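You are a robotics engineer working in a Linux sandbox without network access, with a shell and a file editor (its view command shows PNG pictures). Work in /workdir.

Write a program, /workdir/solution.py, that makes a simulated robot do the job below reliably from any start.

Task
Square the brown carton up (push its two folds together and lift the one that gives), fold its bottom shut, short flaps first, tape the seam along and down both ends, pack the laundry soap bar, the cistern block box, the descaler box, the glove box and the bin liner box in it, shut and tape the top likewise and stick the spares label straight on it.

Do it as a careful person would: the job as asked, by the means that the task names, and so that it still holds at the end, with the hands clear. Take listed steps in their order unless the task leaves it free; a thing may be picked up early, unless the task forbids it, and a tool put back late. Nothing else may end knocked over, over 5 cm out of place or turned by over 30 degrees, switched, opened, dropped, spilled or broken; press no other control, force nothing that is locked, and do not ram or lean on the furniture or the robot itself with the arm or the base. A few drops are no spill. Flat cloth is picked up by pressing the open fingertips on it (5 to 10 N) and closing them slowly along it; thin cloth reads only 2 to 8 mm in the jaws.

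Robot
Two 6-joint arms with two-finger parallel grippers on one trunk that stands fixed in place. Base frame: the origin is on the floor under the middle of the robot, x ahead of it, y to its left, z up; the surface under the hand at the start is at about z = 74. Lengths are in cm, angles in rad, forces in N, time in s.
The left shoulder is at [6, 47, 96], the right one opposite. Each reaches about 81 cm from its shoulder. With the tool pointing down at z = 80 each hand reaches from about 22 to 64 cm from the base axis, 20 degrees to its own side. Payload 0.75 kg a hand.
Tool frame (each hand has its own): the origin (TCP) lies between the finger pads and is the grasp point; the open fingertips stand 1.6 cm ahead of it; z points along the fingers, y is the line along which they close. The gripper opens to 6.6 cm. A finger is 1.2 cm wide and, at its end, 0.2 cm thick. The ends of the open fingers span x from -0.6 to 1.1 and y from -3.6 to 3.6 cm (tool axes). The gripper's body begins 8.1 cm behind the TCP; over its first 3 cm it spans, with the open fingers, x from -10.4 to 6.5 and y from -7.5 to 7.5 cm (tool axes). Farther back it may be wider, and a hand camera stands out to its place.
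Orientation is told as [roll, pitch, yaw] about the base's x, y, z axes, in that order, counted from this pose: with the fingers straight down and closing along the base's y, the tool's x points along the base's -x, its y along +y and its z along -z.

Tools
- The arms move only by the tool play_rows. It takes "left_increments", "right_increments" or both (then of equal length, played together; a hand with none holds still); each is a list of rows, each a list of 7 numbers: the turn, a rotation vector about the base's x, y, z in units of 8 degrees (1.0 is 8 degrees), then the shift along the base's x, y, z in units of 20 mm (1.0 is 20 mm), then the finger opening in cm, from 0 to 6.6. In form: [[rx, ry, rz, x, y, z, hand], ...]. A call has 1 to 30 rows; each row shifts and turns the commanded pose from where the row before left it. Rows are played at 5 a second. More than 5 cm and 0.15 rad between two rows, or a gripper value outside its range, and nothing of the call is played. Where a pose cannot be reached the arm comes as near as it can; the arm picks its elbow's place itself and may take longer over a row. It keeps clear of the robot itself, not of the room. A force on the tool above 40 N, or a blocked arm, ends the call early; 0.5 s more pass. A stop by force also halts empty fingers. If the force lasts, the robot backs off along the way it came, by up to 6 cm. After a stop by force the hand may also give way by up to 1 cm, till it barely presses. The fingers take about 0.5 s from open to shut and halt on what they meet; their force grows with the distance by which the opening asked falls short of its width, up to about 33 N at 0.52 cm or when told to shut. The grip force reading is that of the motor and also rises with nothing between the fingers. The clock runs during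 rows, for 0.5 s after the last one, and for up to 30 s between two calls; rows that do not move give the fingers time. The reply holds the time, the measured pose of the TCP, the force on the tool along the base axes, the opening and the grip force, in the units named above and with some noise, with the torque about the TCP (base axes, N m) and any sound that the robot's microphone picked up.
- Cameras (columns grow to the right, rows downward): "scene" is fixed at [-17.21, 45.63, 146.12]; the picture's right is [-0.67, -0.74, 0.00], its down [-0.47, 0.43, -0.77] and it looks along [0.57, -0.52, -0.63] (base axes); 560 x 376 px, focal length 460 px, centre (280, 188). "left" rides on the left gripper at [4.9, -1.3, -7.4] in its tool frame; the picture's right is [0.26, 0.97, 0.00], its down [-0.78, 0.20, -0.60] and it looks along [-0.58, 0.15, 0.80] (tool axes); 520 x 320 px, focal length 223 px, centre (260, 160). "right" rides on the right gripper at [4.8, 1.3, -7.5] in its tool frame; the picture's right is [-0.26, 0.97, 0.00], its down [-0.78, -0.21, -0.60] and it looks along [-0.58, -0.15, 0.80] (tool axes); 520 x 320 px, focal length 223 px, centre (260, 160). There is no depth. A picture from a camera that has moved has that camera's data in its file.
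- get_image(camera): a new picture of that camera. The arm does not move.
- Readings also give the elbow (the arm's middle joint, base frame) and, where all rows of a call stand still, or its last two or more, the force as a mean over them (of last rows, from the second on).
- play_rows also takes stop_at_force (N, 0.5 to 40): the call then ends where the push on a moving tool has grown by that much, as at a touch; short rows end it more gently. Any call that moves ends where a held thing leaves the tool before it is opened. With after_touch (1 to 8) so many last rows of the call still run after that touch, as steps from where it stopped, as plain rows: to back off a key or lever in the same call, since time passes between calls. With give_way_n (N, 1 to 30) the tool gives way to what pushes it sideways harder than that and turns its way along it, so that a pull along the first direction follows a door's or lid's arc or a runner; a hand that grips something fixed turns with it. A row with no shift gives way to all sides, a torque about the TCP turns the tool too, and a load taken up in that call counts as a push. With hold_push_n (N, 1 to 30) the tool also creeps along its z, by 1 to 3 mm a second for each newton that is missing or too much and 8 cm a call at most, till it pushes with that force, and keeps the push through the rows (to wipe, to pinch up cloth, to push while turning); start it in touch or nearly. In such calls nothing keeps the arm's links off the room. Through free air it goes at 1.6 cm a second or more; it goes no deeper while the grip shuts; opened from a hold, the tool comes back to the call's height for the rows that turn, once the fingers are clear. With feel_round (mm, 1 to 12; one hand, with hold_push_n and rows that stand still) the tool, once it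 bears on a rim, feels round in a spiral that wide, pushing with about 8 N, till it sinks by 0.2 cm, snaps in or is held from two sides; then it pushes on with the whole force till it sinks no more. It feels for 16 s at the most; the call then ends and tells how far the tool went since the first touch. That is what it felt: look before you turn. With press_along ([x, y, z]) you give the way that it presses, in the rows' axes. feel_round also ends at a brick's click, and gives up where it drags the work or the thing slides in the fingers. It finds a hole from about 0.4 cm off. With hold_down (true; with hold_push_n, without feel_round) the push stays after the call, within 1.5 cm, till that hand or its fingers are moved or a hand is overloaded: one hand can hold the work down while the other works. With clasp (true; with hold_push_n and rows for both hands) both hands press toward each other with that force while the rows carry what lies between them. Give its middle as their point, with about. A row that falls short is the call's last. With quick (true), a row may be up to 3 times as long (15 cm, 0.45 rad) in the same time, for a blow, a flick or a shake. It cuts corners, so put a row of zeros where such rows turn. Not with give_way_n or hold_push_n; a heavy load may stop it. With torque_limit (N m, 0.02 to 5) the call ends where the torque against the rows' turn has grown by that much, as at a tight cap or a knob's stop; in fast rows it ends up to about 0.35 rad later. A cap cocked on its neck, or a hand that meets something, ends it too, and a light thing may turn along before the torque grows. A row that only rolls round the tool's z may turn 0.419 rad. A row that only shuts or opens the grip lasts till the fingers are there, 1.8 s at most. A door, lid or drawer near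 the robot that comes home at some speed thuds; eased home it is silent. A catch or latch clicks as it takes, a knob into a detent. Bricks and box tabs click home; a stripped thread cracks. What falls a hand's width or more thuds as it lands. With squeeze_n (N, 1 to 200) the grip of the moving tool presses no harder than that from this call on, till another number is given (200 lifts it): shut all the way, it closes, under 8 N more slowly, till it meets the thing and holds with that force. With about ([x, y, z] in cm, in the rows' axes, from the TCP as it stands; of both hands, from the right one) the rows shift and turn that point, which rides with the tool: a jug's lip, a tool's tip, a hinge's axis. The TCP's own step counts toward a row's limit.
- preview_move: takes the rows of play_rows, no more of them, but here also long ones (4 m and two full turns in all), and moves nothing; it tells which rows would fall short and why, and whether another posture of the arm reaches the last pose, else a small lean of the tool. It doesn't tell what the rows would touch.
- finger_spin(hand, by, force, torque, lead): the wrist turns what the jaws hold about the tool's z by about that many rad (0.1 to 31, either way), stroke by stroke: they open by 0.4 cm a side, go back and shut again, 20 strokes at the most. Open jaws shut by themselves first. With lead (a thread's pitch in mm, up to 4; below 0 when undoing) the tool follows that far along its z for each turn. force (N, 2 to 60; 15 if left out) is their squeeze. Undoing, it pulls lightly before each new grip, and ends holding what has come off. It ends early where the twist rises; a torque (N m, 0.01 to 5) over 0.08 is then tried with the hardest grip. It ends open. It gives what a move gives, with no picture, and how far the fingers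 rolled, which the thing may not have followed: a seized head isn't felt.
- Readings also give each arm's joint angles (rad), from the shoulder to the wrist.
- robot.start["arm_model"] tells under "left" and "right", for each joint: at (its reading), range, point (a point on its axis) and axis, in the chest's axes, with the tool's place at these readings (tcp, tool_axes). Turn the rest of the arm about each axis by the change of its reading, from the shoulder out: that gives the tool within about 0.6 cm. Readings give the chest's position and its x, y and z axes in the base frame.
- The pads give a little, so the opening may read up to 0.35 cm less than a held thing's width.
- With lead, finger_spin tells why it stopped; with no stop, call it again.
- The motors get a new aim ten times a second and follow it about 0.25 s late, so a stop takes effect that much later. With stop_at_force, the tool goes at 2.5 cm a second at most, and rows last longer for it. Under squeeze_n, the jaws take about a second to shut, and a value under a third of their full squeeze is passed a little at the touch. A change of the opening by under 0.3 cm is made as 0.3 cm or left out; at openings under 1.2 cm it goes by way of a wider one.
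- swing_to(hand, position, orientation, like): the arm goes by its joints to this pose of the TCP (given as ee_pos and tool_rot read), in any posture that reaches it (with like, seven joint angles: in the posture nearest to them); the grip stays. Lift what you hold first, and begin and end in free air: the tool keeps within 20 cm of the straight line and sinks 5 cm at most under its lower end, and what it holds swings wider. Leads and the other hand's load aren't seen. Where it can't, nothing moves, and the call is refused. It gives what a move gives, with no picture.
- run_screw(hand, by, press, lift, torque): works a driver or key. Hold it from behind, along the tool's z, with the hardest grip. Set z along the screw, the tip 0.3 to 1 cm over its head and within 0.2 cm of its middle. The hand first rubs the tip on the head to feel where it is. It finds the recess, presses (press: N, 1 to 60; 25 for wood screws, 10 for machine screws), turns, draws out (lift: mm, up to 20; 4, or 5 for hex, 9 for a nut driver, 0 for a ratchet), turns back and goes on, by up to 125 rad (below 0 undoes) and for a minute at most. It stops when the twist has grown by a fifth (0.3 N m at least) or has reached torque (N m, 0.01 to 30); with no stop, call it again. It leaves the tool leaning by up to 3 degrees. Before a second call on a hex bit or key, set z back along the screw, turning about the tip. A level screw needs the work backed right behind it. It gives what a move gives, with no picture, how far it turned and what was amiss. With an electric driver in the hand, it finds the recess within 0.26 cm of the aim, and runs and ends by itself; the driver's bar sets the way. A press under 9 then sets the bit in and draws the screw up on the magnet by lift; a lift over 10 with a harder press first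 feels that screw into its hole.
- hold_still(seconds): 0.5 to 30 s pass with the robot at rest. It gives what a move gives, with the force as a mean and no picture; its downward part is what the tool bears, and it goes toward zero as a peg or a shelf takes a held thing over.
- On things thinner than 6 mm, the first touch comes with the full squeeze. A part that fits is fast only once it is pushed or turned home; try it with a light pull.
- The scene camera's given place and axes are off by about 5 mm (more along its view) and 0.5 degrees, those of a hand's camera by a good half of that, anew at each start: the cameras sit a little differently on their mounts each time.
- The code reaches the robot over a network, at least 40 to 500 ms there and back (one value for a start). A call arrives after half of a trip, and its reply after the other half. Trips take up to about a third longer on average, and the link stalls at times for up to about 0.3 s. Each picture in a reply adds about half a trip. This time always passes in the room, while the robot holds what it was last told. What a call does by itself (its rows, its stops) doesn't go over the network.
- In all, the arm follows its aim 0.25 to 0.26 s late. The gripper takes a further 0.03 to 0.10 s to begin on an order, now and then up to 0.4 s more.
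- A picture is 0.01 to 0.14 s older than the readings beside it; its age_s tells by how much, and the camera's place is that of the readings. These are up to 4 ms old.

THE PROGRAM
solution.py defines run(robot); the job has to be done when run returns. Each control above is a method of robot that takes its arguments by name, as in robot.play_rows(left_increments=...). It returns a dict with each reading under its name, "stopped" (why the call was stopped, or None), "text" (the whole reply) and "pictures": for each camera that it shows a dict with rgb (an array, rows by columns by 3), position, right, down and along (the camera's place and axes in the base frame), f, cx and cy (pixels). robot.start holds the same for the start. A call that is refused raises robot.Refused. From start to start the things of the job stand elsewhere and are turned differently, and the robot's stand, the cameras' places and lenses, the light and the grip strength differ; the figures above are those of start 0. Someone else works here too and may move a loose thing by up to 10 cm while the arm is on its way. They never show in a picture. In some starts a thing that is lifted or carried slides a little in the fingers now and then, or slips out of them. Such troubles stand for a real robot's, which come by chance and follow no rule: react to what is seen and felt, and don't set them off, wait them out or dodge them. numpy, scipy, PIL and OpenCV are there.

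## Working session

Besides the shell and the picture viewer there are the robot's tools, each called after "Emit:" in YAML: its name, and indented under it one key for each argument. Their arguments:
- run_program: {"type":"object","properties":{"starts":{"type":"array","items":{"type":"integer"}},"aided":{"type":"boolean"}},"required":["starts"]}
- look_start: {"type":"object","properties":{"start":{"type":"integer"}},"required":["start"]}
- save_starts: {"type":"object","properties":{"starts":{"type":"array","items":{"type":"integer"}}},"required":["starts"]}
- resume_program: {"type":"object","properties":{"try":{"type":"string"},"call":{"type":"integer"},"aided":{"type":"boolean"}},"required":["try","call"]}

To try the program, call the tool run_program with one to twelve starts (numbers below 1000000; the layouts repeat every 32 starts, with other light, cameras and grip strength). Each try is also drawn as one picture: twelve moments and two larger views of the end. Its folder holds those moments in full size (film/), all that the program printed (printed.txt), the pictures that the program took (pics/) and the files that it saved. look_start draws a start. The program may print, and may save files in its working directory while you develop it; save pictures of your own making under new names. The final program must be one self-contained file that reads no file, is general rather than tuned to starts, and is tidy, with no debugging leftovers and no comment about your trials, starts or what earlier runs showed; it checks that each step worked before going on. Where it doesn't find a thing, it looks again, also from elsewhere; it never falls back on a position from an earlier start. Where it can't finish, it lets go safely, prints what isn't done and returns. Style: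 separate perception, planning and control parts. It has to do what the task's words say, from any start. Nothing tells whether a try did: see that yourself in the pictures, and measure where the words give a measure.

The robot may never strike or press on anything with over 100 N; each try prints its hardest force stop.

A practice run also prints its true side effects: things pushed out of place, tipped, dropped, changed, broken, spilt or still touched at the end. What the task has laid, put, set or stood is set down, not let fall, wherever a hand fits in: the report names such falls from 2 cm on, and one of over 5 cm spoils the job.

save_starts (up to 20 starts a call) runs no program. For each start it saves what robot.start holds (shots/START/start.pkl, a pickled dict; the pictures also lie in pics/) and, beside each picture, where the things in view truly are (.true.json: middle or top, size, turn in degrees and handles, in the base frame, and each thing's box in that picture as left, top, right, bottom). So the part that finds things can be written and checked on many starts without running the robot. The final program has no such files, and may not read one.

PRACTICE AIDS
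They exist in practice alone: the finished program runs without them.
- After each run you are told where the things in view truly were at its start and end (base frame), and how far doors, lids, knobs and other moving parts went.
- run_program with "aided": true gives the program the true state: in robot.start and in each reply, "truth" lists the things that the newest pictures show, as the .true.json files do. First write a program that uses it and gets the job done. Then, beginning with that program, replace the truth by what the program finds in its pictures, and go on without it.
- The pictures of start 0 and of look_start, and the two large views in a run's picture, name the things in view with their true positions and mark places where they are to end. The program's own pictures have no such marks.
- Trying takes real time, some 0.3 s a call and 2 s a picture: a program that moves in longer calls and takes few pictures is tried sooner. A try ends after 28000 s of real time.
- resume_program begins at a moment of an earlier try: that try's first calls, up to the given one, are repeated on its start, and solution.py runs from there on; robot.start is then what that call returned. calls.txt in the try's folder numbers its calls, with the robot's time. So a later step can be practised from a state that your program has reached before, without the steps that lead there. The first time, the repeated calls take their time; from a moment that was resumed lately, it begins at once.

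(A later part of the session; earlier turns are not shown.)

```bash
cd /workdir && wc -l src/* && cat src/f_job.py
```

```text
   296 src/a_geometry.py
   199 src/b_perception.py
   273 src/b_things.py
   124 src/c_travel.py
   407 src/d_plan.py
    94 src/d_site.py
   100 src/dev.py
     6 src/devend.py
   289 src/e_control.py
     5 src/exp.py
   414 src/f_job.py
   221 src/lib0.py
    48 src/x0.py
  2476 total


# ======================================================================
# The job
# ======================================================================

class Job:
    """The steps of the job, each made of looking, planning, moving and checking."""

    def __init__(self, robot):
        self.world = World()
        self.body = Body(robot, self.world)
        self.eyes, self.arm = Eyes(self.body, self.world), self.body.arm
        self.reserved, self.places, self.gun_home, self.gun_held = [], {}, None, None

    def steps(self):
        return [("look the table over", self.look_over),
                ("square the carton up", self.square_up),
                ("stand it on end", self.stand_up),
                ("shut and tape its bottom", partial(self.shut_and_tape, "bottom", 140, 78)),
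                ("turn it over", self.turn_over),
                *((f"pack the {name}", partial(self.pack, name)) for name in ITEMS),
                ("shut and tape its top", partial(self.shut_and_tape, "top", 130, 62)),
                ("leave the tape gun as it lay", self.turn_gun_back),
                ("stick the label on", self.stick_label),
                ("see that the label is straight", self.inspect)]

    def look_over(self):
        self.eyes.survey()
        self.places = {name: carton_place(self.world, x, yaw)
                       for name, x, yaw in (("bottom", 35, 1), ("packing", 33.3, -3), ("top", 40.7, -3))}
        self.reserved = [gun_way(self.world.things[GUN]), work_way(*self.places.values())]
        self.places[GUN] = self.world.things[GUN]

    def approach(self, name, hand, reach, onward=lambda frame: []):
        """Put the open fingers round a thing, looking at it before and after the last stretch: it may be moved meanwhile.

        reach(frame) is that stretch, onward(frame) the path that is to follow.
        """
        for _ in range(5):
            self.body.travel(hand, reach(self.world.things[name]) + onward(self.world.things[name]))
            if found := self.eyes.glance(name, hand):
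                self.world.things[name], path = found, reach(found)
                if self.body.follow({hand: path}, stop_at_force=16) and self.eyes.glance(name, hand):
                    return found
                self.body.move(hand, path[0])
            self.eyes.find(name, hand)
        raise Failure(f"the fingers do not get round the {name}")

    # The small boxes

    def pick(self, name, grips):
        """Lift a small box by the easiest of some grips; gives that grip."""
        hand = ITEMS[name].hand
        arm = self.arm[hand]

        def grip_for(block):
            return plan_grip(self.world, name, block, grips)[0]
        item = self.approach(name, hand, lambda block: item_reach(block, *grip_for(block)))
        if abs(self.body.grip(hand, 0, squeeze_n=14) - item.size[1]) > 0.5:
            raise Setback(f"the {name} is not between the fingers")
        arm.bear(arm.at.into(item.surface()))
        self.body.nudge(hand, 7 * Z)
        return grip_for(item)

    def park(self, name, ways=(), depth=0):
        """Set a small box aside, off some ways and so that it can be gripped for packing."""
        hand = ITEMS[name].hand
        grip, way, _ = plan_grip(self.world, name, self.world.things[name], ANY_GRIP)
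        for other in way.blocked_by(self.world) if depth < 1 else ():
            self.park(other, [way, *ways], depth + 1)
        grip = self.pick(name, ANY_GRIP)
        spot = plan_parking(self.world, name, grip, [*ways, *self.reserved])
        path = [shifted(pose, 0.1 * Z, 0) for pose in item_reach(spot, *grip)]
        self.body.travel(hand, descent(path[-1], 7), [name])
        self.body.move(hand, path[-1])
        self.body.grip(hand, OPEN, squeeze_n=200)
        self.arm[hand].bear()
        self.world.things[name] = spot
        self.body.move(hand, path[0]._replace(grip=OPEN))
        self.world.things[name] = self.eyes.glance(name, hand) or self.eyes.find(name, hand)

    def make_room(self, *ways):
        for way in ways:
            for name in way.blocked_by(self.world):
                if name in way.blocked_by(self.world):
                    self.park(name, ways)

    def pack(self, name):
        hand = ITEMS[name].hand
        floor = footing(self.eyes.watch())
        self.body.rest(OTHER[hand])
        if plan_grip(self.world, name, self.eyes.find(name, hand), packing_grips(name))[2] > 0.4:
            self.park(name)
        self.pick(name, packing_grips(name))
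        paths = packing_paths(floor, name)
        self.body.travel(hand, sum(paths.values(), []), [name])
        self.body.follow({hand: paths["in"] + paths["down"]})
        self.body.grip(hand, paths["out"][0].grip, squeeze_n=200)
        self.arm[hand].bear()
        del self.world.things[name]
        self.body.follow({hand: paths["out"]})

    # Erecting and moving the carton

    def slide_flat(self):
        goal, way, _ = plan_sliding(self.world)
        self.make_room(way)
        for _ in range(8):
            flat = self.world.things[FLAT]
            if alike(flat, goal, 1.2, 3):
                return
            turn = np.clip(wrap(goal.yaw - flat.yaw), -45, 45) * (np.linalg.norm(goal.p - flat.p) < 5)
            paths = sliding_paths(flat, upright(*goal.p, flat.yaw + turn))
            for hand, path in paths.items():
                self.body.travel(hand, path)
            self.body.follow(paths)
            self.body.rest("left")
            self.world.things[FLAT] = goal
            self.eyes.find(FLAT, "right")

    def square_up(self):
        if plan_squaring(self.world, self.places["bottom"])[2] > FEASIBLE:
            self.slide_flat()
        (bed, skew), way, _ = plan_squaring(self.world, self.places["bottom"])
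        self.make_room(way, *self.reserved)
        self.body.rest("left")
        flat = self.eyes.find(FLAT, "right")

        def paths(stage, rise=0.0, order=1):
            return sweep_both(fold_pose, squaring_keys(flat, bed, skew, rise)[stage][::order], 0.8)
        for hand in HANDS[::-1]:
            self.body.travel(hand, sum((paths(stage)[hand] for stage in squaring_keys(flat, bed, skew)), []))
        self.body.follow(paths("reach"), free=True)
        self.body.follow(paths("touch"))
        for arm in self.arm.values():
            arm.stands_on(TABLE)
        self.prise(paths)
        self.body.follow(paths("bend"))
        self.body.wait(8)
        self.body.follow(paths("lay"))
        self.body.follow(paths("leave"))
        del self.world.things[FLAT]
        self.eyes.watch(lying_tube(bed))

    def prise(self, paths):
        """Push the folds together and lift the right one, until they have come nearer to each other."""
        def apart():
            return np.linalg.norm(self.arm["left"].lowest_tip - self.arm["right"].lowest_tip)
        rise = 0.1
        for height in (1.08, 1.08, 1.08, 0.97, 0.97, 1.2, 1.2, 1.08):
            self.body.follow(paths("press", rise))
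            miss, before = TABLE + height - self.arm["right"].lowest_tip[2], apart()
            dbg(f'miss {miss:.2f} {before:.2f}')
            if abs(miss) < 0.14:
                self.body.follow(paths("open", rise))
                dbg(f'apart {apart():.2f}')
                if apart() < before - 1.2:
                    return
                self.body.follow(paths("open", rise, -1))
            self.body.follow(paths("press", rise, -1))
            rise += np.clip(0.8 * miss, -0.3, 0.3)
        raise Failure("the carton does not open")

    def pinch(self, reach, onward):
        self.body.travel("right", reach + onward)
        self.body.follow({"right": reach}, free=True)
        if not 0.1 < self.body.grip("right", 0) < 0.8:
            raise Setback("the carton's flap is not between the fingers")

    def carry(self, path):
        """Pinch the carton by a long flap, take it along the path and let it go."""
        ready = shifted(path[0], Z - 6 * path[0].R[:, 2], OPEN)
        self.pinch([ready] + line(ready, path[0]._replace(grip=OPEN)), path)
        self.body.follow({"right": path})
        self.body.grip("right", 3)
        self.body.nudge("right", 8 * Z)

    def stand_up(self):
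        tube, goal = self.world.things[CARTON], self.places["bottom"]
        self.carry(standing_way(footing(tube, -HALF_WIDTH * tube.across), goal))
        self.eyes.watch(upturned(goal))

    def shift_carton(self, goal):
        for _ in range(3):
            carton = self.world.things[CARTON]
            if alike(footing(carton), goal, 1.8, 4):
                return
            self.carry(dragging(carton, goal))
            self.eyes.watch(Carton((*goal.p[:2], carton.p[2]), goal.R, carton.skirt, carton.flaps, carton.shear))

    def turn_over(self):
        rim, goal = self.world.things[CARTON].rim, self.places["packing"]
        rest = upright(41, rim.p[1], TABLE, rim.yaw)
        keys = tipping_keys(rim, rest)
        for hand in HANDS:
            self.body.travel(hand, sweep(partial(clasp_pose, hand), sum(keys.values(), [])))
        for stage in keys:
            self.body.follow(sweep_both(clasp_pose, keys[stage]), free=stage == "reach")
        self.carry(righting(footing(self.eyes.watch(on_end(rest))), goal))
        self.eyes.watch(on_bottom(goal))
        self.shift_carton(goal)

    # Shutting and taping

    def shut_and_tape(self, side, bend, lean):
        self.shift_carton(self.places[side])
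        for end in (-1, 1):
            self.fold_short_flap(end, bend)
        self.shift_carton(self.places[side])
        rim = self.shut_long_flaps()
        self.take_gun()
        self.tape_seam(rim, lean)
        self.body.rest("left")
        self.put_gun_back()
        self.eyes.watch()

    def fold_short_flap(self, end, bend):
        carton = self.world.things[CARTON]
        paths = short_flap_paths(carton, end, bend)
        self.pinch(paths["reach"], paths["over"] + paths["back"])
        self.body.follow({"right": paths["over"]})
        self.body.wait(6)
        if np.linalg.norm(self.arm["right"].give) > 1.8:
            raise Setback("a short flap does not fold")
        self.body.follow({"right": paths["back"]})
        carton.flaps[int(end > 0)] = 65
        self.eyes.watch()

    def shut_long_flaps(self):
        """Fold the left flap while the right hand keeps the short ones down, then the right; the left hand holds both."""
        def path(hand, *stages):
            return long_flap_path(self.world.things[CARTON].rim, hand, *stages)

        def wedge(*keys):
            return [self.world.things[CARTON].rim.pose(pose) for pose in sweep(wedge_pose, keys)]
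        self.body.travel("right", wedge((11,), (-2.5,)))
        self.body.follow({"right": wedge((11,), (4,))}, free=True)
        self.body.travel("left", path("left", *long_flap_keys("left")))
        self.body.follow({"right": wedge((4,), (-2.5,))})
        self.body.follow({"left": path("left", "draw")})
        self.body.follow({"right": wedge((-2.5, OPEN, 0), (0, 3, 0), (4, 3, 3), (12, 3, 3))})
        self.body.follow({"left": path("left", "crease")})
        self.body.wait(4)
        self.body.follow({"left": path("left", "hold")})
        self.world.things[CARTON].flaps[[0, 1, 3]] = 90
        self.eyes.watch(hands=["right"])
        self.body.travel("right", path("right", "draw", "crease", "hold"))
        self.body.follow({"right": path("right", "draw", "crease")})
        self.body.wait(4)
        self.body.follow({"right": path("right", "hold")})
        self.body.follow({"left": path("left", "both")})
        self.body.nudge("right", 6 * Z - 4 * Y)
        self.world.things[CARTON].flaps[:] = 90
        return self.eyes.watch(hands=["right"]).rim

    def move_gun(self, path_of):
        """Grip the gun and follow a path, which depends on where it lies."""
        gun = self.approach(GUN, "right", lambda gun: advance(path_of(gun)[0]._replace(grip=5)), path_of)
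        if abs(self.body.grip("right", 0) - 2.1) > 0.4:
            raise Setback("the tape gun is not between the fingers")
        self.body.follow({"right": path_of(gun)})

    def turn_gun(self, angle):
        self.move_gun(lambda gun: gun_turning(gun, angle))
        self.body.grip("right", 5)
        self.body.nudge("right", 8 * Z)
        self.world.things[GUN] = gun_turned(self.world.things[GUN], angle)

    def turn_gun_back(self):
        if abs(angle := wrap(self.places[GUN].yaw - self.eyes.find(GUN, "right").yaw)) > 10:
            self.turn_gun(angle)

    def take_gun(self):
        if angle := gun_turn(self.eyes.find(GUN, "right")):
            self.turn_gun(angle + 4 * np.sign(angle))
        self.move_gun(lambda gun: gun_raising(gun, GUN_IN_TOOL))
        gun, arm = self.world.things[GUN], self.arm["right"]
        arm.bear(GUN_IN_TOOL.out(GUN_BODY), GUN_WEIGHT)
        self.body.nudge("right", 8 * Z)
        self.gun_home, self.gun_held = (gun, arm.q), GUN_IN_TOOL
        self.body.drive("right", gun_swing(), 0)

    def check_gun(self):
        """See that the gun is still in the hand, and whether it has slid there."""
        arm = self.arm["right"]
        if abs(arm.opening - 2.2) > 0.5:
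            raise Setback("the tape gun has slipped out of the fingers")
        seen = find_held(gun_shape, arm.at, self.gun_held, [self.eyes.view(camera) for camera in ("right", "scene")])
        if seen and np.linalg.norm(seen.out(ROLLER) - self.gun_held.out(ROLLER)) > 1.6:
            self.gun_held = seen
        arm.bear(self.gun_held.out(GUN_BODY), GUN_WEIGHT, self.gun_held.out(ROLLER))

    def put_gun_back(self):
        arm, (home, over_home) = self.arm["right"], self.gun_home
        outside, taping = gun_swing()
        self.body.travel("right", [Pose(*forward("right", taping)[:2], 0)], [GUN])
        self.body.drive("right", [taping, outside, over_home], 0)
        self.check_gun()
        down = gun_raising(home, self.gun_held)[::-1]
        self.body.move("right", shifted(down[0], 3 * Z), free=True)
        self.body.follow({"right": down})
        self.body.grip("right", 5)
        arm.bear()
        self.gun_held = None
        self.body.nudge("right", 8 * Z)

    def tape_seam(self, rim, lean):
        """Tape that is being stuck down is heard to rip off the roll. A strip with a gap is laid anew, pressing harder."""
        aside = long_flap_path(rim, "left", "aside")
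        for deeper in (0, 0.4, 0.8):
            keys = taping_keys(lean, deeper)
            self.check_gun()
            self.body.travel("right", taping_path(rim, self.gun_held, sum(keys.values(), [])), [GUN])
            self.roll(rim, keys["reach"])
            if self.roll(rim, keys["far end"]) < 1 or self.roll(rim, keys["far half"]) < 3:
                self.body.nudge("right", 10 * Z + 3 * X)
                continue
            if aside:
                self.body.follow({"left": aside})
                aside = None
            rips = {stage: self.roll(rim, keys[stage]) for stage in ("near half", "corner", "near end", "cut")}
            if rips["near half"] >= 4 and rips["corner"] >= 0 and rips["near end"] >= 1:
                self.body.nudge("left", 7 * Z + 3 * Y)
                return
        raise Failure("the tape does not stick")

    def roll(self, rim, keys):
        """Take the gun through some keys; gives the number of rips heard, or -1 if the tape only snapped.

        The holding hand takes up most of the roller's push on an end wall.
        """
        stroke, hold, along = taping_path(rim, self.gun_held, keys), self.arm["left"].want, rim.R[:, 0]
        paths, pushes = {"right": stroke}, [pose.push @ along for pose in stroke]
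        if np.abs(pushes).max() > 3:
            paths["left"] = [hold._replace(push=hold.push - 0.6 * push * along - 0.5 * abs(push) * Z) for push in pushes]
        self.body.heard = ""
        self.body.follow(paths, free=abs(keys[-1][0]) > 14)
        return self.body.heard.split("snap")[0].count("rip") or -("snap" in self.body.heard)

    # The label

    def stick_label(self):
        rim, arm = self.world.things[CARTON].rim, self.arm["left"]
        goal = Frame(rim.out((0, 3.9, 0.3)), rim.R)
        self.body.rest("right")
        self.eyes.find(LABEL, "left")
        label = self.approach(LABEL, "left", lambda at: label_paths(at)["reach"], lambda at: label_paths(at)["peel"])
        self.body.grip("left", 0)
        self.body.follow({"left": label_paths(label)["peel"]})
        laying, rubbing = label_paths(goal), rubbing_paths(goal)
        arm.bear(span((-4, -5, 0), (4, 5, 12)).surface())
        self.body.travel("left", descent(laying["lay"][0], 4) + laying["lay"] + laying["leave"], [LABEL])
        self.body.move("left", laying["lay"][0])
        views = self.eyes.tour("right", overhead_poses("right", goal.out((2, -6, 5))), 2) + [self.eyes.view("scene")]
        seen = find_held(band_shape, arm.at, LABEL_IN_TOOL, views, 0.3)
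        if not seen:
            raise Setback("the label is not in the fingers")
        if not alike(seen, LABEL_IN_TOOL, 1.5, 6):
            laying = {stage: regripped(path, LABEL_IN_TOOL, seen) for stage, path in laying.items()}
        arm.bear()
        del self.world.things[LABEL]
        self.body.travel("right", sum(rubbing.values(), []))
        self.body.follow({"left": laying["lay"]})
        self.body.follow({"right": rubbing["tack"]})
        self.body.grip("left", 1.5)
        self.body.follow({"left": laying["leave"] + label_paths(goal)["hold"]})
        self.body.follow({"right": rubbing["rub"]})
        self.body.nudge("left", 6 * Z)

    def inspect(self):
        rim = self.eyes.watch().rim
        self.body.rest("left")
        views = self.eyes.tour("right", overhead_poses("right", rim.p), 2)
        self.body.rest("right")
        label = find_label(views + [self.eyes.view("scene")], WALL + 0.45, CARD)
        if not label or not alike(label, rim, HALF_WIDTH - LABEL_WIDTH / 2 + 1, 8):
            raise Failure("the label does not lie straight on the carton")

    # Setbacks

    def attempt(self, step):
        for _ in range(3):
            try:
                return step()
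            except Setback as setback:
                print(f"Trying again: {setback}.")
                self.let_go()
        step()

    def let_go(self):
        """Put down what the hands hold and take them clear."""
        for hand, arm in self.arm.items():
            if hand == "right" and self.gun_held:
                self.put_gun_back()
            self.body.grip(hand, min(OPEN, arm.opening + 2), squeeze_n=200)
            arm.bear()
            self.body.nudge(hand, 5 * Z - 3 * arm.want.R[:, 2])
            self.body.rest(hand)


def run(robot):
    job = Job(robot)
    steps = job.steps()
    try:
        while steps:
            job.attempt(steps[0][1])
            steps.pop(0)
    except (Failure, robot.Refused) as failure:
        print(f"Given up: {failure}. Not done: {'; '.join(name for name, _ in steps)}.")
        with suppress(Failure, robot.Refused):
            job.let_go()
    else:
        print("The carton is packed, taped and labelled.")
```

```bash
cd /workdir && cat src/d_plan.py
```

```text
# ======================================================================
# Planning: the hands' paths at the carton
# ======================================================================

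def chained(stages):
    """Stages of keys, each beginning with the last key of the one before."""
    before = [[]] + [keys[-1:] for keys in stages.values()]
    return {stage: last + keys for last, (stage, keys) in zip(before, stages.items())}


def sliding_paths(flat, goal):
    """By hand: fingertips that press on the flat carton take it to the goal; one hand shifts it, two turn it."""
    turn = wrap(goal.yaw - flat.yaw)
    hands, apart = (HANDS, 11.5) if abs(turn) > 1 else (("right",), 0)

    def pose_at(hand, part, height, down):
        tips = upright(*flat.p + part * (goal.p - flat.p), (part - 0.5) * turn).out(apart * SIDE[hand] + height * Z)
        outward = unit((tips - shoulder(hand)) * (1, 1, 0))
        R = tool_axes(0.15 * outward - Z, -outward)
        return Pose(tips - TIP * R[:, 2], R, OPEN, -down * Z)
    paths = sweep_both(pose_at, [(0, 8, 0), (0, 1, 0), (0, 0.8, 8), (1, 0.8, 8), (1, 1, 0), (1, 8, 0)], 0.8, 0.05)
    return {hand: paths[hand] for hand in hands}


Folds = namedtuple("Folds", "x y z yaw opening slant left right skew grip left_depth right_depth squeeze gap",
                   defaults=(0, -70, -70, 0, OPEN, 0.7, 0, 0, 0))


def fold_pose(hand, *key):
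    """A hand with its lower fingertip at one of the two folds of the carton, seen as a four-sided tube.

    x, y is the tube's middle, z the height of its lowest edge and yaw the way from the left
    fold to the right one. Its walls stand at `opening` to each other, the lower long one at
    `slant`. `left` and `right` tell how steeply the hands point, the depths how far past the
    folds their fingertips reach.
    """
    k, inward = Folds(*key), SIDE[hand][1]

    def way(angle, sign=1):
        return vec(sign * cosd(angle), 0, sind(angle))
    long, short = 12.1 * way(k.slant), 8.6 * way(k.slant + k.opening)
    slope, depth, skew = (k.left, k.left_depth, k.skew) if hand == "left" else (k.right, k.right_depth, 0)
    z, across = way(slope, inward), inward * unit(long + short)
    tips = -inward * (long + short) - k.gap * across + depth * z + k.grip / 2 * way(slope + 90, inward)
    R = tool_axes(z, -Y) @ rot(Y, -skew)
    tube = upright(k.x, k.y, k.z + 0.4 + short[2] - long[2], k.yaw)
    return tube.pose(Pose(tips - TIP * R[:, 2], R, k.grip, k.squeeze * across))


def squaring_keys(flat, bed, skew, rise=0.0):
    """By stages, from above the flat carton to the squared tube, lying on a long wall at `bed`.

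    The right fold gives only if it is pushed at the height of its crease; `rise` trims that height.
    """
    def lying(opening, shift=0.0, **more):
        middle = flat.out((8.6 * (cosd(opening) - 1) + shift) * X)
        return Folds(*middle, flat.yaw, opening, skew=skew, right_depth=-rise)._replace(**more)
    apart, pressed = lying(2, gap=1.2), lying(2, squeeze=11)
    ajar = lying(40, 2, left=-48, right=-72, squeeze=4, left_depth=0.5)
    caught = lying(52, 6, slant=-8, left=-36, right=-55, grip=3, squeeze=3.5, left_depth=0.1)
    raised = caught._replace(z=caught.z + 1, opening=58, slant=-14, left=-33, right=-48, grip=2)
    lifted = Folds(*bed.p + Z, bed.yaw, 70, -25, -15, -35, grip=2, left_depth=0.1, squeeze=3.5)
    square = lifted._replace(opening=95, slant=-36, left=0, right=-30, grip=1.5, squeeze=3)
    bent = square._replace(opening=138, slant=-46, left=5, squeeze=2)
    tipped = square._replace(z=bed.p[2], opening=98, slant=-12, left=-30, right=-50, grip=0)
    down = tipped._replace(opening=82, slant=0, left=-48, right=-60, squeeze=0)
    return {
        "reach": [apart._replace(z=apart.z + 9), apart._replace(z=apart.z + 1.5)],
        "touch": [apart._replace(z=apart.z + 1.5), apart._replace(right_depth=1.5)],
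        "press": [apart, lying(2), pressed],
        "open": [pressed, lying(12, left=-67, right=-72, squeeze=11), lying(25, left=-57, right=-75, squeeze=7), ajar],
        "bend": [ajar, caught, raised, lifted, square, bent],
        "lay": [bent, square._replace(opening=108, z=bed.p[2], grip=0), tipped, down],
        "leave": [down, down._replace(gap=3, z=down.z + 2.5), down._replace(gap=5, z=down.z + 14)]}


def carry_pose(x, y, z, yaw, roll, pitch, lean, along):
    """The right hand pinching a long flap of the tube whose middle is at x, y, z; at roll 90 it lies, that flap on top."""
    R = rot(Y, -lean) @ DOWN
    tips = vec(along, -HALF_WIDTH, WALL / 2 + FLAP - 3.4)
    return Frame((x, y, z), rot(Z, yaw) @ rot(Y, pitch) @ rot(X, -roll)).pose(Pose(tips - TIP * R[:, 2], R, 0))


def lying_tube(bed):
    return Carton(bed.p + (HALF_WIDTH + 0.2) * Z, rot(Z, bed.yaw + 180) @ rot(X, -90), FLAP + 0.2)


def upturned(place):
    return Carton(place.p + (WALL / 2 + FLAP + 0.1) * Z, place.R, FLAP + 0.1)


def on_end(place):
    return Carton(place.p + (HALF_LENGTH + 0.2) * Z, place.R @ rot(Y, -90), 0.3)


def on_bottom(place):
    return Carton(place.p + (WALL / 2 + 0.15) * Z, place.R, 0.15)


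def footing(carton, point=(0, 0, 0)):
    """The place on the table under a point of the carton, turned as its long walls are."""
    along = carton.R[:, 0] - carton.R[2, 0] * carton.R[:, 2]
    return upright(*carton.out(point)[:2], TABLE, heading(along))


def standing_up(bed, goal, lean):
    """From the tube lying on its bed to the tube on end at the goal."""
    yaw, over = bed.yaw % 180, bed.p + 23 * Z
    keys = [(*bed.p + 9 * Z, yaw, 90), (*bed.p + 14 * Z, yaw, 85), (*over, yaw - 10, 45), (*over, yaw - 45, 5),
            (*goal.p + 23 * Z, goal.yaw, 0), (*goal.p + (WALL / 2 + FLAP + 0.2) * Z, goal.yaw, 0)]
    return sweep(carry_pose, [(*key, 0, lean, 0) for key in keys])


def short_flap_paths(carton, end, most):
    """By stages: pinch the near (-1) or far (1) flap, bend it in by `most`, and let it spring back.

    The fingers open only when the flap is nearly level: a flap that is merely pushed shoves the light carton along.
    """
    outward, first = end * np.cross(carton.across, Z), 25 * (end > 0)

    def along(angle):
        return Z * cosd(angle) - outward * sind(angle)

    def pose_at(radius, angle, lean, grip):
        z = carton.across * sind(14) - along(lean) * cosd(14)
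        outer_tip = end * HALF_LENGTH * X + radius * along(angle) + 2 * carton.across
        return carton.rim.pose(Pose(outer_tip - TIP * z - along(lean - 90) * grip / 2, tool_axes(z, -carton.across), grip))
    over = sweep(pose_at, [(6, 0, first, 0), (6, first, first, 0), (6, 58, 55, 0), (6, 74, 53, 0), (6, 94, 47, 1.3),
                           (5.8, 100, 28, 3), (5.5, 105, 5, OPEN), (5.5, most, 3, OPEN)], 0.6)
    back = sweep(pose_at, [(5.5, angle, 3, OPEN) for angle in (most, 90, 55)])
    return {"reach": descent(over[0]._replace(grip=4 + first / 10), 7), "over": over,
            "back": back + descent(back[-1], 7)[::-1]}


def wedge_pose(height, grip=OPEN, along=0.0, across=5.3, tilt=4):
    """Carton frame: the right hand's open fingers in the gap between the short flaps."""
    z = -Y * sind(tilt) - Z * cosd(tilt)
    return Pose(vec(along, -across, height) - TIP * z, tool_axes(z, Y), grip)


def long_flap_pose(hand, along, radius, angle, slope, sole, grip, down=0.0, push=0.0):
    """Carton frame: a hand from its side, on that side's long flap by the point `sole` cm behind its lower fingertip."""
    side = SIDE[hand]
    z = -side * cosd(slope) - Z * sind(slope)
    up = Z * cosd(slope) - side * sind(slope)
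    touch = X * along + side * (HALF_WIDTH - radius * sind(angle)) + Z * (0.2 + radius * cosd(angle) + 0.2 * sind(angle))
    return Pose(touch + (sole - TIP) * z + (grip / 2 + 0.2 + 0.47 * sole) * up, tool_axes(z, X), grip,
                -down * Z - push * side)


def long_flap_keys(hand):
    """By stages. The flap is drawn over by its edge under some pressure, which keeps the light carton from sliding.

    A finger that slid on the flap would drag the carton, so it changes its hold only above the sprung-back flap.
    """
    def by_edge(angle, down=0):
        return 8.3, angle, 26, 2.5, OPEN, down

    def by_tip(angle, down=0, radius=5.5):
        return radius, angle, 40, 0, OPEN, down
    clear = (9.5, 32, 40, 0, OPEN)
    stages = {
        "draw": [(12, 0, 10, 2.5, 2), (8.3, 0, 10, 2.5, 2), (8.3, 0, 10, 2.5, 2, 10), (8.3, 10, 10, 2.5, 2, 10, 2),
                 (8.3, 25, 12, 2.5, 2, 6, 1), (8.3, 42, 15, 2.5, 2, 4), (8.3, 58, 20, 2.5, 2, 3)],
        "crease": [(8.3, 58, 20, 2.5, 2, 3), (8.3, 70, 26, 2.5, 2, 2), by_edge(82, 2), by_edge(90, 6)],
        "hold": [by_edge(90, 6), by_edge(38), clear, by_tip(35), by_tip(90), by_tip(90, 6)],
        "both": [by_tip(90, 6), by_tip(35), clear, by_edge(38), by_edge(90), by_edge(90, 7)],
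        "aside": [by_edge(90, 7), by_edge(65), (4, 40, 30, 0, 0), (3.5, 90, 30, 0, 0), (3.5, 90, 30, 0, 0, 9)]}
    along = -7.5 if hand == "left" else 6.0
    return {stage: [(along, *key, 0, 0)[:8] for key in keys] for stage, keys in stages.items()}


def long_flap_path(tube, hand, *stages):
    keys = [key for stage in stages for key in long_flap_keys(hand)[stage]]
    return [tube.pose(pose) for pose in sweep(partial(long_flap_pose, hand), keys)]


def clasp_pose(hand, x, y, z, yaw, roll, gap, squeeze):
    """Both open fingertips on the long wall of the hand's side. Their pads grip it only end on."""
    side = SIDE[hand]
    R = tool_axes(-side, rot(Y, roll) @ -Z)
    return upright(x, y, z, yaw).pose(Pose(side * (HALF_WIDTH + 0.2 + gap + TIP), R, OPEN, -squeeze * side))


def tipping_keys(tube, rest):
    """By stages, from the carton on its top flaps to the carton on its far end wall at `rest`."""
    start, end = tube.out((-4.5, 0, -3.5)), rest.out((WALL / 2 - 3.5, 0, HALF_LENGTH + 4.7))
    return chained({
        "reach": [(*start + 8 * Z, tube.yaw, 0, 2.5, 0), (*start, tube.yaw, 0, 1.2, 0)],
        "lift": [(*start, tube.yaw, 0, 0, 0), (*start, tube.yaw, 0, 0, 9), (*start + 9 * Z, tube.yaw, 0, 0, 9)],
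        "turn": [(*end + 9 * Z, rest.yaw, 90, 0, 9)],
        "lower": [(*end, rest.yaw, 90, 0, 9), (*end, rest.yaw, 90, 0, 0), (*end, rest.yaw, 90, 4, 0)]})


def righting(rest, goal):
    """From the carton on its end wall to the carton on its bottom at the goal."""
    middle = on_end(rest).p
    keys = [(*middle, rest.yaw, -90), (*middle + 5 * Z, rest.yaw, -85), (*(middle + goal.p) / 2 + 11 * Z, rest.yaw, -45),
            (*goal.p + 13 * Z + 2 * X, goal.yaw, -10), (*goal.p + 10 * Z, goal.yaw, 0),
            (*goal.p + (WALL / 2 + 0.7) * Z, goal.yaw, 0)]
    return sweep(carry_pose, [(*key[:4], 0, key[4], -8, 3) for key in keys])


def dragging(carton, goal):
    """The standing carton slid along the table to the goal."""
    ends = [(*place.p[:2], carton.p[2] + rise, place.yaw) for place, rise in ((carton, 0.35), (goal, 0.45))]
    return sweep(carry_pose, [(*end, 0, 0, 0, 4) for end in ends], 0.5)


# ======================================================================
# Planning: the things to be packed
# ======================================================================

# Each thing's place on the carton's floor, how far ahead of its middle it is gripped, and how the hand
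# tilts toward the robot and leans to the left so that the gripper's body fits between the flaps.
Slot = namedtuple("Slot", "x y ahead tilt lean")
SLOTS = dict(zip(ITEMS, (Slot(6.0, -4.8, -1.0, 28, 25), Slot(-5.8, -5.5, 1.5, 0, 25), Slot(6.8, 0.5, -1.2, 33, 0),
                         Slot(-5.6, 5.3, 1.3, 0, -25), Slot(-4.6, 0.0, 0.6, 0, 0))))
BITE = 1.9


def item_reach(item, ahead, tilt, turn):
    """Down to where the fingers stand on either side of a thing that lies flat."""
    R = item.R @ rot(Z, turn)
    tool = R @ rot(Y, -tilt) @ DOWN
    return advance(Pose(item.p + R @ vec(ahead, 0, item.size[2] / 2 - BITE) - TIP * tool[:, 2], tool, OPEN))


def packing_pose(x, tilt, y, height, lean, grip):
    """Carton frame, on the table: the fingertips at a place in the open carton."""
    R = rot(X, -lean) @ rot(Y, -tilt) @ DOWN
    return Pose(vec(x, y, height) - TIP * R[:, 2], R, grip)


def packing_paths(floor, name):
    """By stages: in over the flap on the hand's side, down until the thing's lower edge is on the floor, and out."""
    slot, ((_, width, height), hand, _) = SLOTS[name], ITEMS[name]
    side, free = SIDE[hand][1], width + 0.9
    low = 0.8 + (height - BITE) * cosd(slot.lean) + width / 2 * abs(sind(slot.lean))
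    way = [(side * y, z, side * 25) for y, z in ((-1, 25), (-2, 18.5), (-4.3, 15.5), (-4.3, 11))] + [(slot.y, 7.5, slot.lean)]
    stages = {"in": [(*key, 0) for key in way], "down": [(*way[-1], 0), (slot.y, low, slot.lean, 0)],
              "out": [(*key, free) for key in [(slot.y, low, slot.lean)] + way[::-1]]}
    return {stage: [floor.pose(pose) for pose in sweep(partial(packing_pose, slot.x + slot.ahead, slot.tilt), keys)]
            for stage, keys in stages.items()}


# ======================================================================
# Planning: the tape gun
# ======================================================================

ROLLER, NOSE, GUN_WEIGHT = vec(16.2, -3.3, 0), vec(17.2, -3.3, -2.9), 3.5
GUN_BODY = np.vstack([block.surface() for block in World.BULK[GUN]])
GUN_GRASP = Pose(vec(-1.7, 0, -0.5), tool_axes(rot(Y, -15) @ -Z, X), 0.0)
GUN_IN_TOOL = Frame(*GUN_GRASP[:2]).inverse


def holding(gun, held, push=np.zeros(3)):
    """The tool's pose that puts the gun, which lies at `held` in the tool's frame, at `gun`."""
    R = gun.R @ held.R.T
    return Pose(gun.p - R @ held.p, R, 0.0, push)


def gun_raising(gun, held):
    """From lying to steep, with the nose on the table: a level gun would swivel in the jaws."""
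    def at(pitch, back):
        R = gun.R @ rot(Y, pitch)
        return holding(Frame(gun.out(NOSE - back * X) - R @ NOSE, R), held)
    return sweep(at, [(0, 0), (52, 9.5 + np.clip(gun.p[0] - 36, 0, 16))], 0.8, 0.05)


def gun_turned(gun, angle):
    R = rot(Z, angle) @ gun.R
    return Frame(gun.out(HUB) - R @ HUB, R)


def gun_turn(gun):
    """By how much the lying gun has to be turned about its roll for the wrist to take it in the right posture."""
    def fits(angle):
        path = gun_raising(gun_turned(gun, angle), GUN_IN_TOOL)[::3]
        return any(q[5] > 0 for q in entries("right", path)) and ease("right", path) > 0.04
    return next(filter(fits, sorted(range(-180, 180, 2), key=abs)), 0)


def gun_turning(gun, angle):
    grasp = Pose(vec(-3, 0, 0.5), DOWN, 0.0)
    return sweep(lambda a: gun_turned(gun, a).pose(grasp), [(0,), (angle,)], 0.5, 0.05)


def gun_swing():
    """Joint angles by which the hanging gun goes round the outside to the taping posture."""
    poses = [tool_axes(rot(Z, a) @ X, -Z) for a in (-100, 60)]
    return [next(q for q in postures("right", Pose(vec(34, -42, 113) + HAND_LENGTH * R[:, 2], R, 0)) if q[3] < 0)
            for R in poses]


def roller_pose(held, along, height, lean, push_along=0.0, push_up=0.0):
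    """Carton frame: the gun with its roller at a place on the seam's plane, its handle leaning toward the robot."""
    u, v = X * sind(lean) - Z * cosd(lean), X * cosd(lean) + Z * sind(lean)
    R = np.column_stack([u, v, np.cross(u, v)])
    return holding(Frame(vec(along, 0, height) - R @ ROLLER, R), held, vec(push_along, 0, push_up))


def taping_keys(lean, deeper):
    """By stages: up the far end wall, along the seam toward the robot, and down the near end wall at `lean`.

    The roller clears each corner unloaded, because it would climb back over the edge under the push.
    """
    end, top = 13.5 - deeper, 1.6 - deeper
    stages = {
        "reach": [(17, 5, 10), (15.5, -3, 3), (14.8, -4.3, 3)],
        "far end": [(end, -4.3, 0), (end, -4.3, 0, -6, 0), (end, -2.5, 0, -6, 1), (end, -0.3, 0, -6, 1), (13.5, 0, 0, 0, 1)],
        "far half": [(13.5, 2, 0, 0, 3), (12, 2.6, 0, -1, 2), (11.5, top, 0, 0, -8), (7, top, -8, -1, -8),
                     (1, top, -8, -1, -8)],
        "near half": [(-6, top, -5, -1, -9), (-11.2, top, 5, -1, -9)],
        "corner": [(-11.2, top, 20, 0, -2), (-11.5, top, lean, 0, -1), (-14.3, 1.2, lean), (-14.3, -1.3, lean)],
        "near end": [(-end, -1.3, lean, 0, -1), (-end, -1.3, lean, 5, -1), (-end, -3.7, lean, 5, -1), (-13.5, -3.7, lean)],
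        "cut": [(-16.5, -3.5, lean), (-18, 9, lean)]}
    return chained({stage: [(*key, 0, 0)[:5] for key in keys] for stage, keys in stages.items()})


def taping_path(rim, held, keys):
    return [rim.pose(pose) for pose in sweep(partial(roller_pose, held), keys, 0.4, 0.05)]


# ======================================================================
# Planning: the label
# ======================================================================

LABEL_BITE = 1.3


def label_pose(ahead, height, slope, grip, down):
    """Label frame, x away from the robot: the fingers over and under the label's near end."""
    z = X * cosd(slope) - Z * sind(slope)
    return Pose(vec(LABEL_BITE - LABEL_LENGTH / 2 + ahead, 0, height) - TIP * z, tool_axes(z, -Y), grip, -down * Z)


LABEL_IN_TOOL = Frame(*label_pose(0, 9, 25, 0, 0)[:2]).inverse.frame(Frame((-0.3, 0, 7), rot(Y, 48)))


def label_paths(label):
    """By stages: take the label that lies at a frame, or lay it there."""
    stages = {"reach": [(-4, 5, 18, 2.5), (-4, 1.5, 18, 2.5), (0, 0, 18, 2.5)],
              "peel": [(0, 0, 18, 0), (-1, 1, 18, 0), (-2, 3, 18, 0), (-3, 6, 18, 0), (-3, 12, 18, 0)],
              "lay": [(0, 9, 25, 0), (0, 0.7, 25, 0)],
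              "leave": [(0, 1, 25, 1.5), (-4, 1.3, 25, 1.5), (-4.5, 1.3, 32, 0)],
              "hold": [(-4.5, 0.3, 32, 0), (-4.5, 0.3, 32, 0, 9)]}
    return {stage: [label.pose(pose) for pose in sweep(label_pose, [(*key, 0)[:5] for key in keys], 0.7)]
            for stage, keys in stages.items()}


def rubbing_pose(x, y, height, down):
    """Label frame: the right hand's shut fingertips on the label, leaning so that they glide on it."""
    R = rot(X, 28) @ rot(Z, -90) @ DOWN
    return Pose(vec(x, y, height + 0.3) - TIP * R[:, 2], R, 0, -down * Z)


def rubbing_paths(label):
    """By stages: tack the label's far half while its near end is still held, then rub all of it down."""
    def rubbed(*spots):
        return [(x, y, 0, 5) for x, y in spots]
    stages = chained({
        "tack": [(4, -6, 8, 0), (4, 0, 3, 0), (4, 0, 0, 0), *rubbed((4, 0), (2, 0))],
        "rub": [*rubbed((-5.2, 0), (-5.2, 2.7), (5.2, 2.7), (5.2, -2.7), (-5.2, -2.7)), (-5.2, -2.7, 0, 0), (-4, -5, 6, 0)]})
    return {stage: [label.pose(pose) for pose in sweep(rubbing_pose, keys, 0.6)] for stage, keys in stages.items()}


# ======================================================================
# Planning: places to look from
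# ======================================================================

def camera_mount(hand):
    """A hand camera's frame in its tool's frame."""
    s = SIDE[hand][1]
    return Frame((4.83, -1.33 * s, -7.45), tool_axes(vec(-0.58, 0.15 * s, 0.8), vec(0.26 * s, 0.97, 0)))


def gaze(hand, eye, target, spin=0.0):
    """The tool's pose from which its camera, at `eye`, has the target clear of the fingers."""
    along, mount = unit(vec(*target) - eye), camera_mount(hand)
    ahead = unit((eye - shoulder(hand)) * (1, 1, 0)) + Z
    R = tool_axes(along, rot(along, spin) @ -ahead) @ tool_axes(mount.R @ vec(0, -0.3, 1), X).T
    return Pose(eye - R @ mount.p, R, OPEN)


def overhead_poses(hand, target):
    """Poses that look down on a place from either side, the steepest first."""
    inward = unit((shoulder(hand) - target) * (1, 1, 0))
    return [gaze(hand, target + 22 * Z + back * rot(Z, aside) @ inward, target) for back in (10, 16, 22) for aside in (45, -45)]


def watch_poses(hand, target):
    """Two poses that see the whole carton from the hand's side and are out of the other hand's way."""
    return [gaze(hand, vec(x, target[1], 110) + 32 * SIDE[hand], target) for x in (46, 26)]


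def survey_poses(hand):
    """Looks over the hand's half of the table, in postures that differ in every joint."""
    mirror = vec(1, SIDE[hand][1], 1)
    return [gaze(hand, mirror * eye, mirror * target, mirror[1] * spin) for eye, target, spin in (
        ((42, 56, 108), (36, 52, 74), -20), ((34, 46, 106), (42, 38, 74), 0), ((48, 42, 104), (42, 30, 74), 70),
        ((32, 28, 108), (42, 28, 74), -60), ((43, 22, 104), (44, 24, 74), 0), ((38, 22, 104), (32, 18, 74), 30),
        ((30, 12, 106), (42, 14, 74), 40), ((34, 20, 100), (60, -10 * mirror[1], 84), -40),
        ((42, 8, 100), (64, -15 * mirror[1], 84), 50), ((44, 32, 100), (42, -5, 78), 0),
        ((28, 36, 98), (55, 15, 78), 80))]
```

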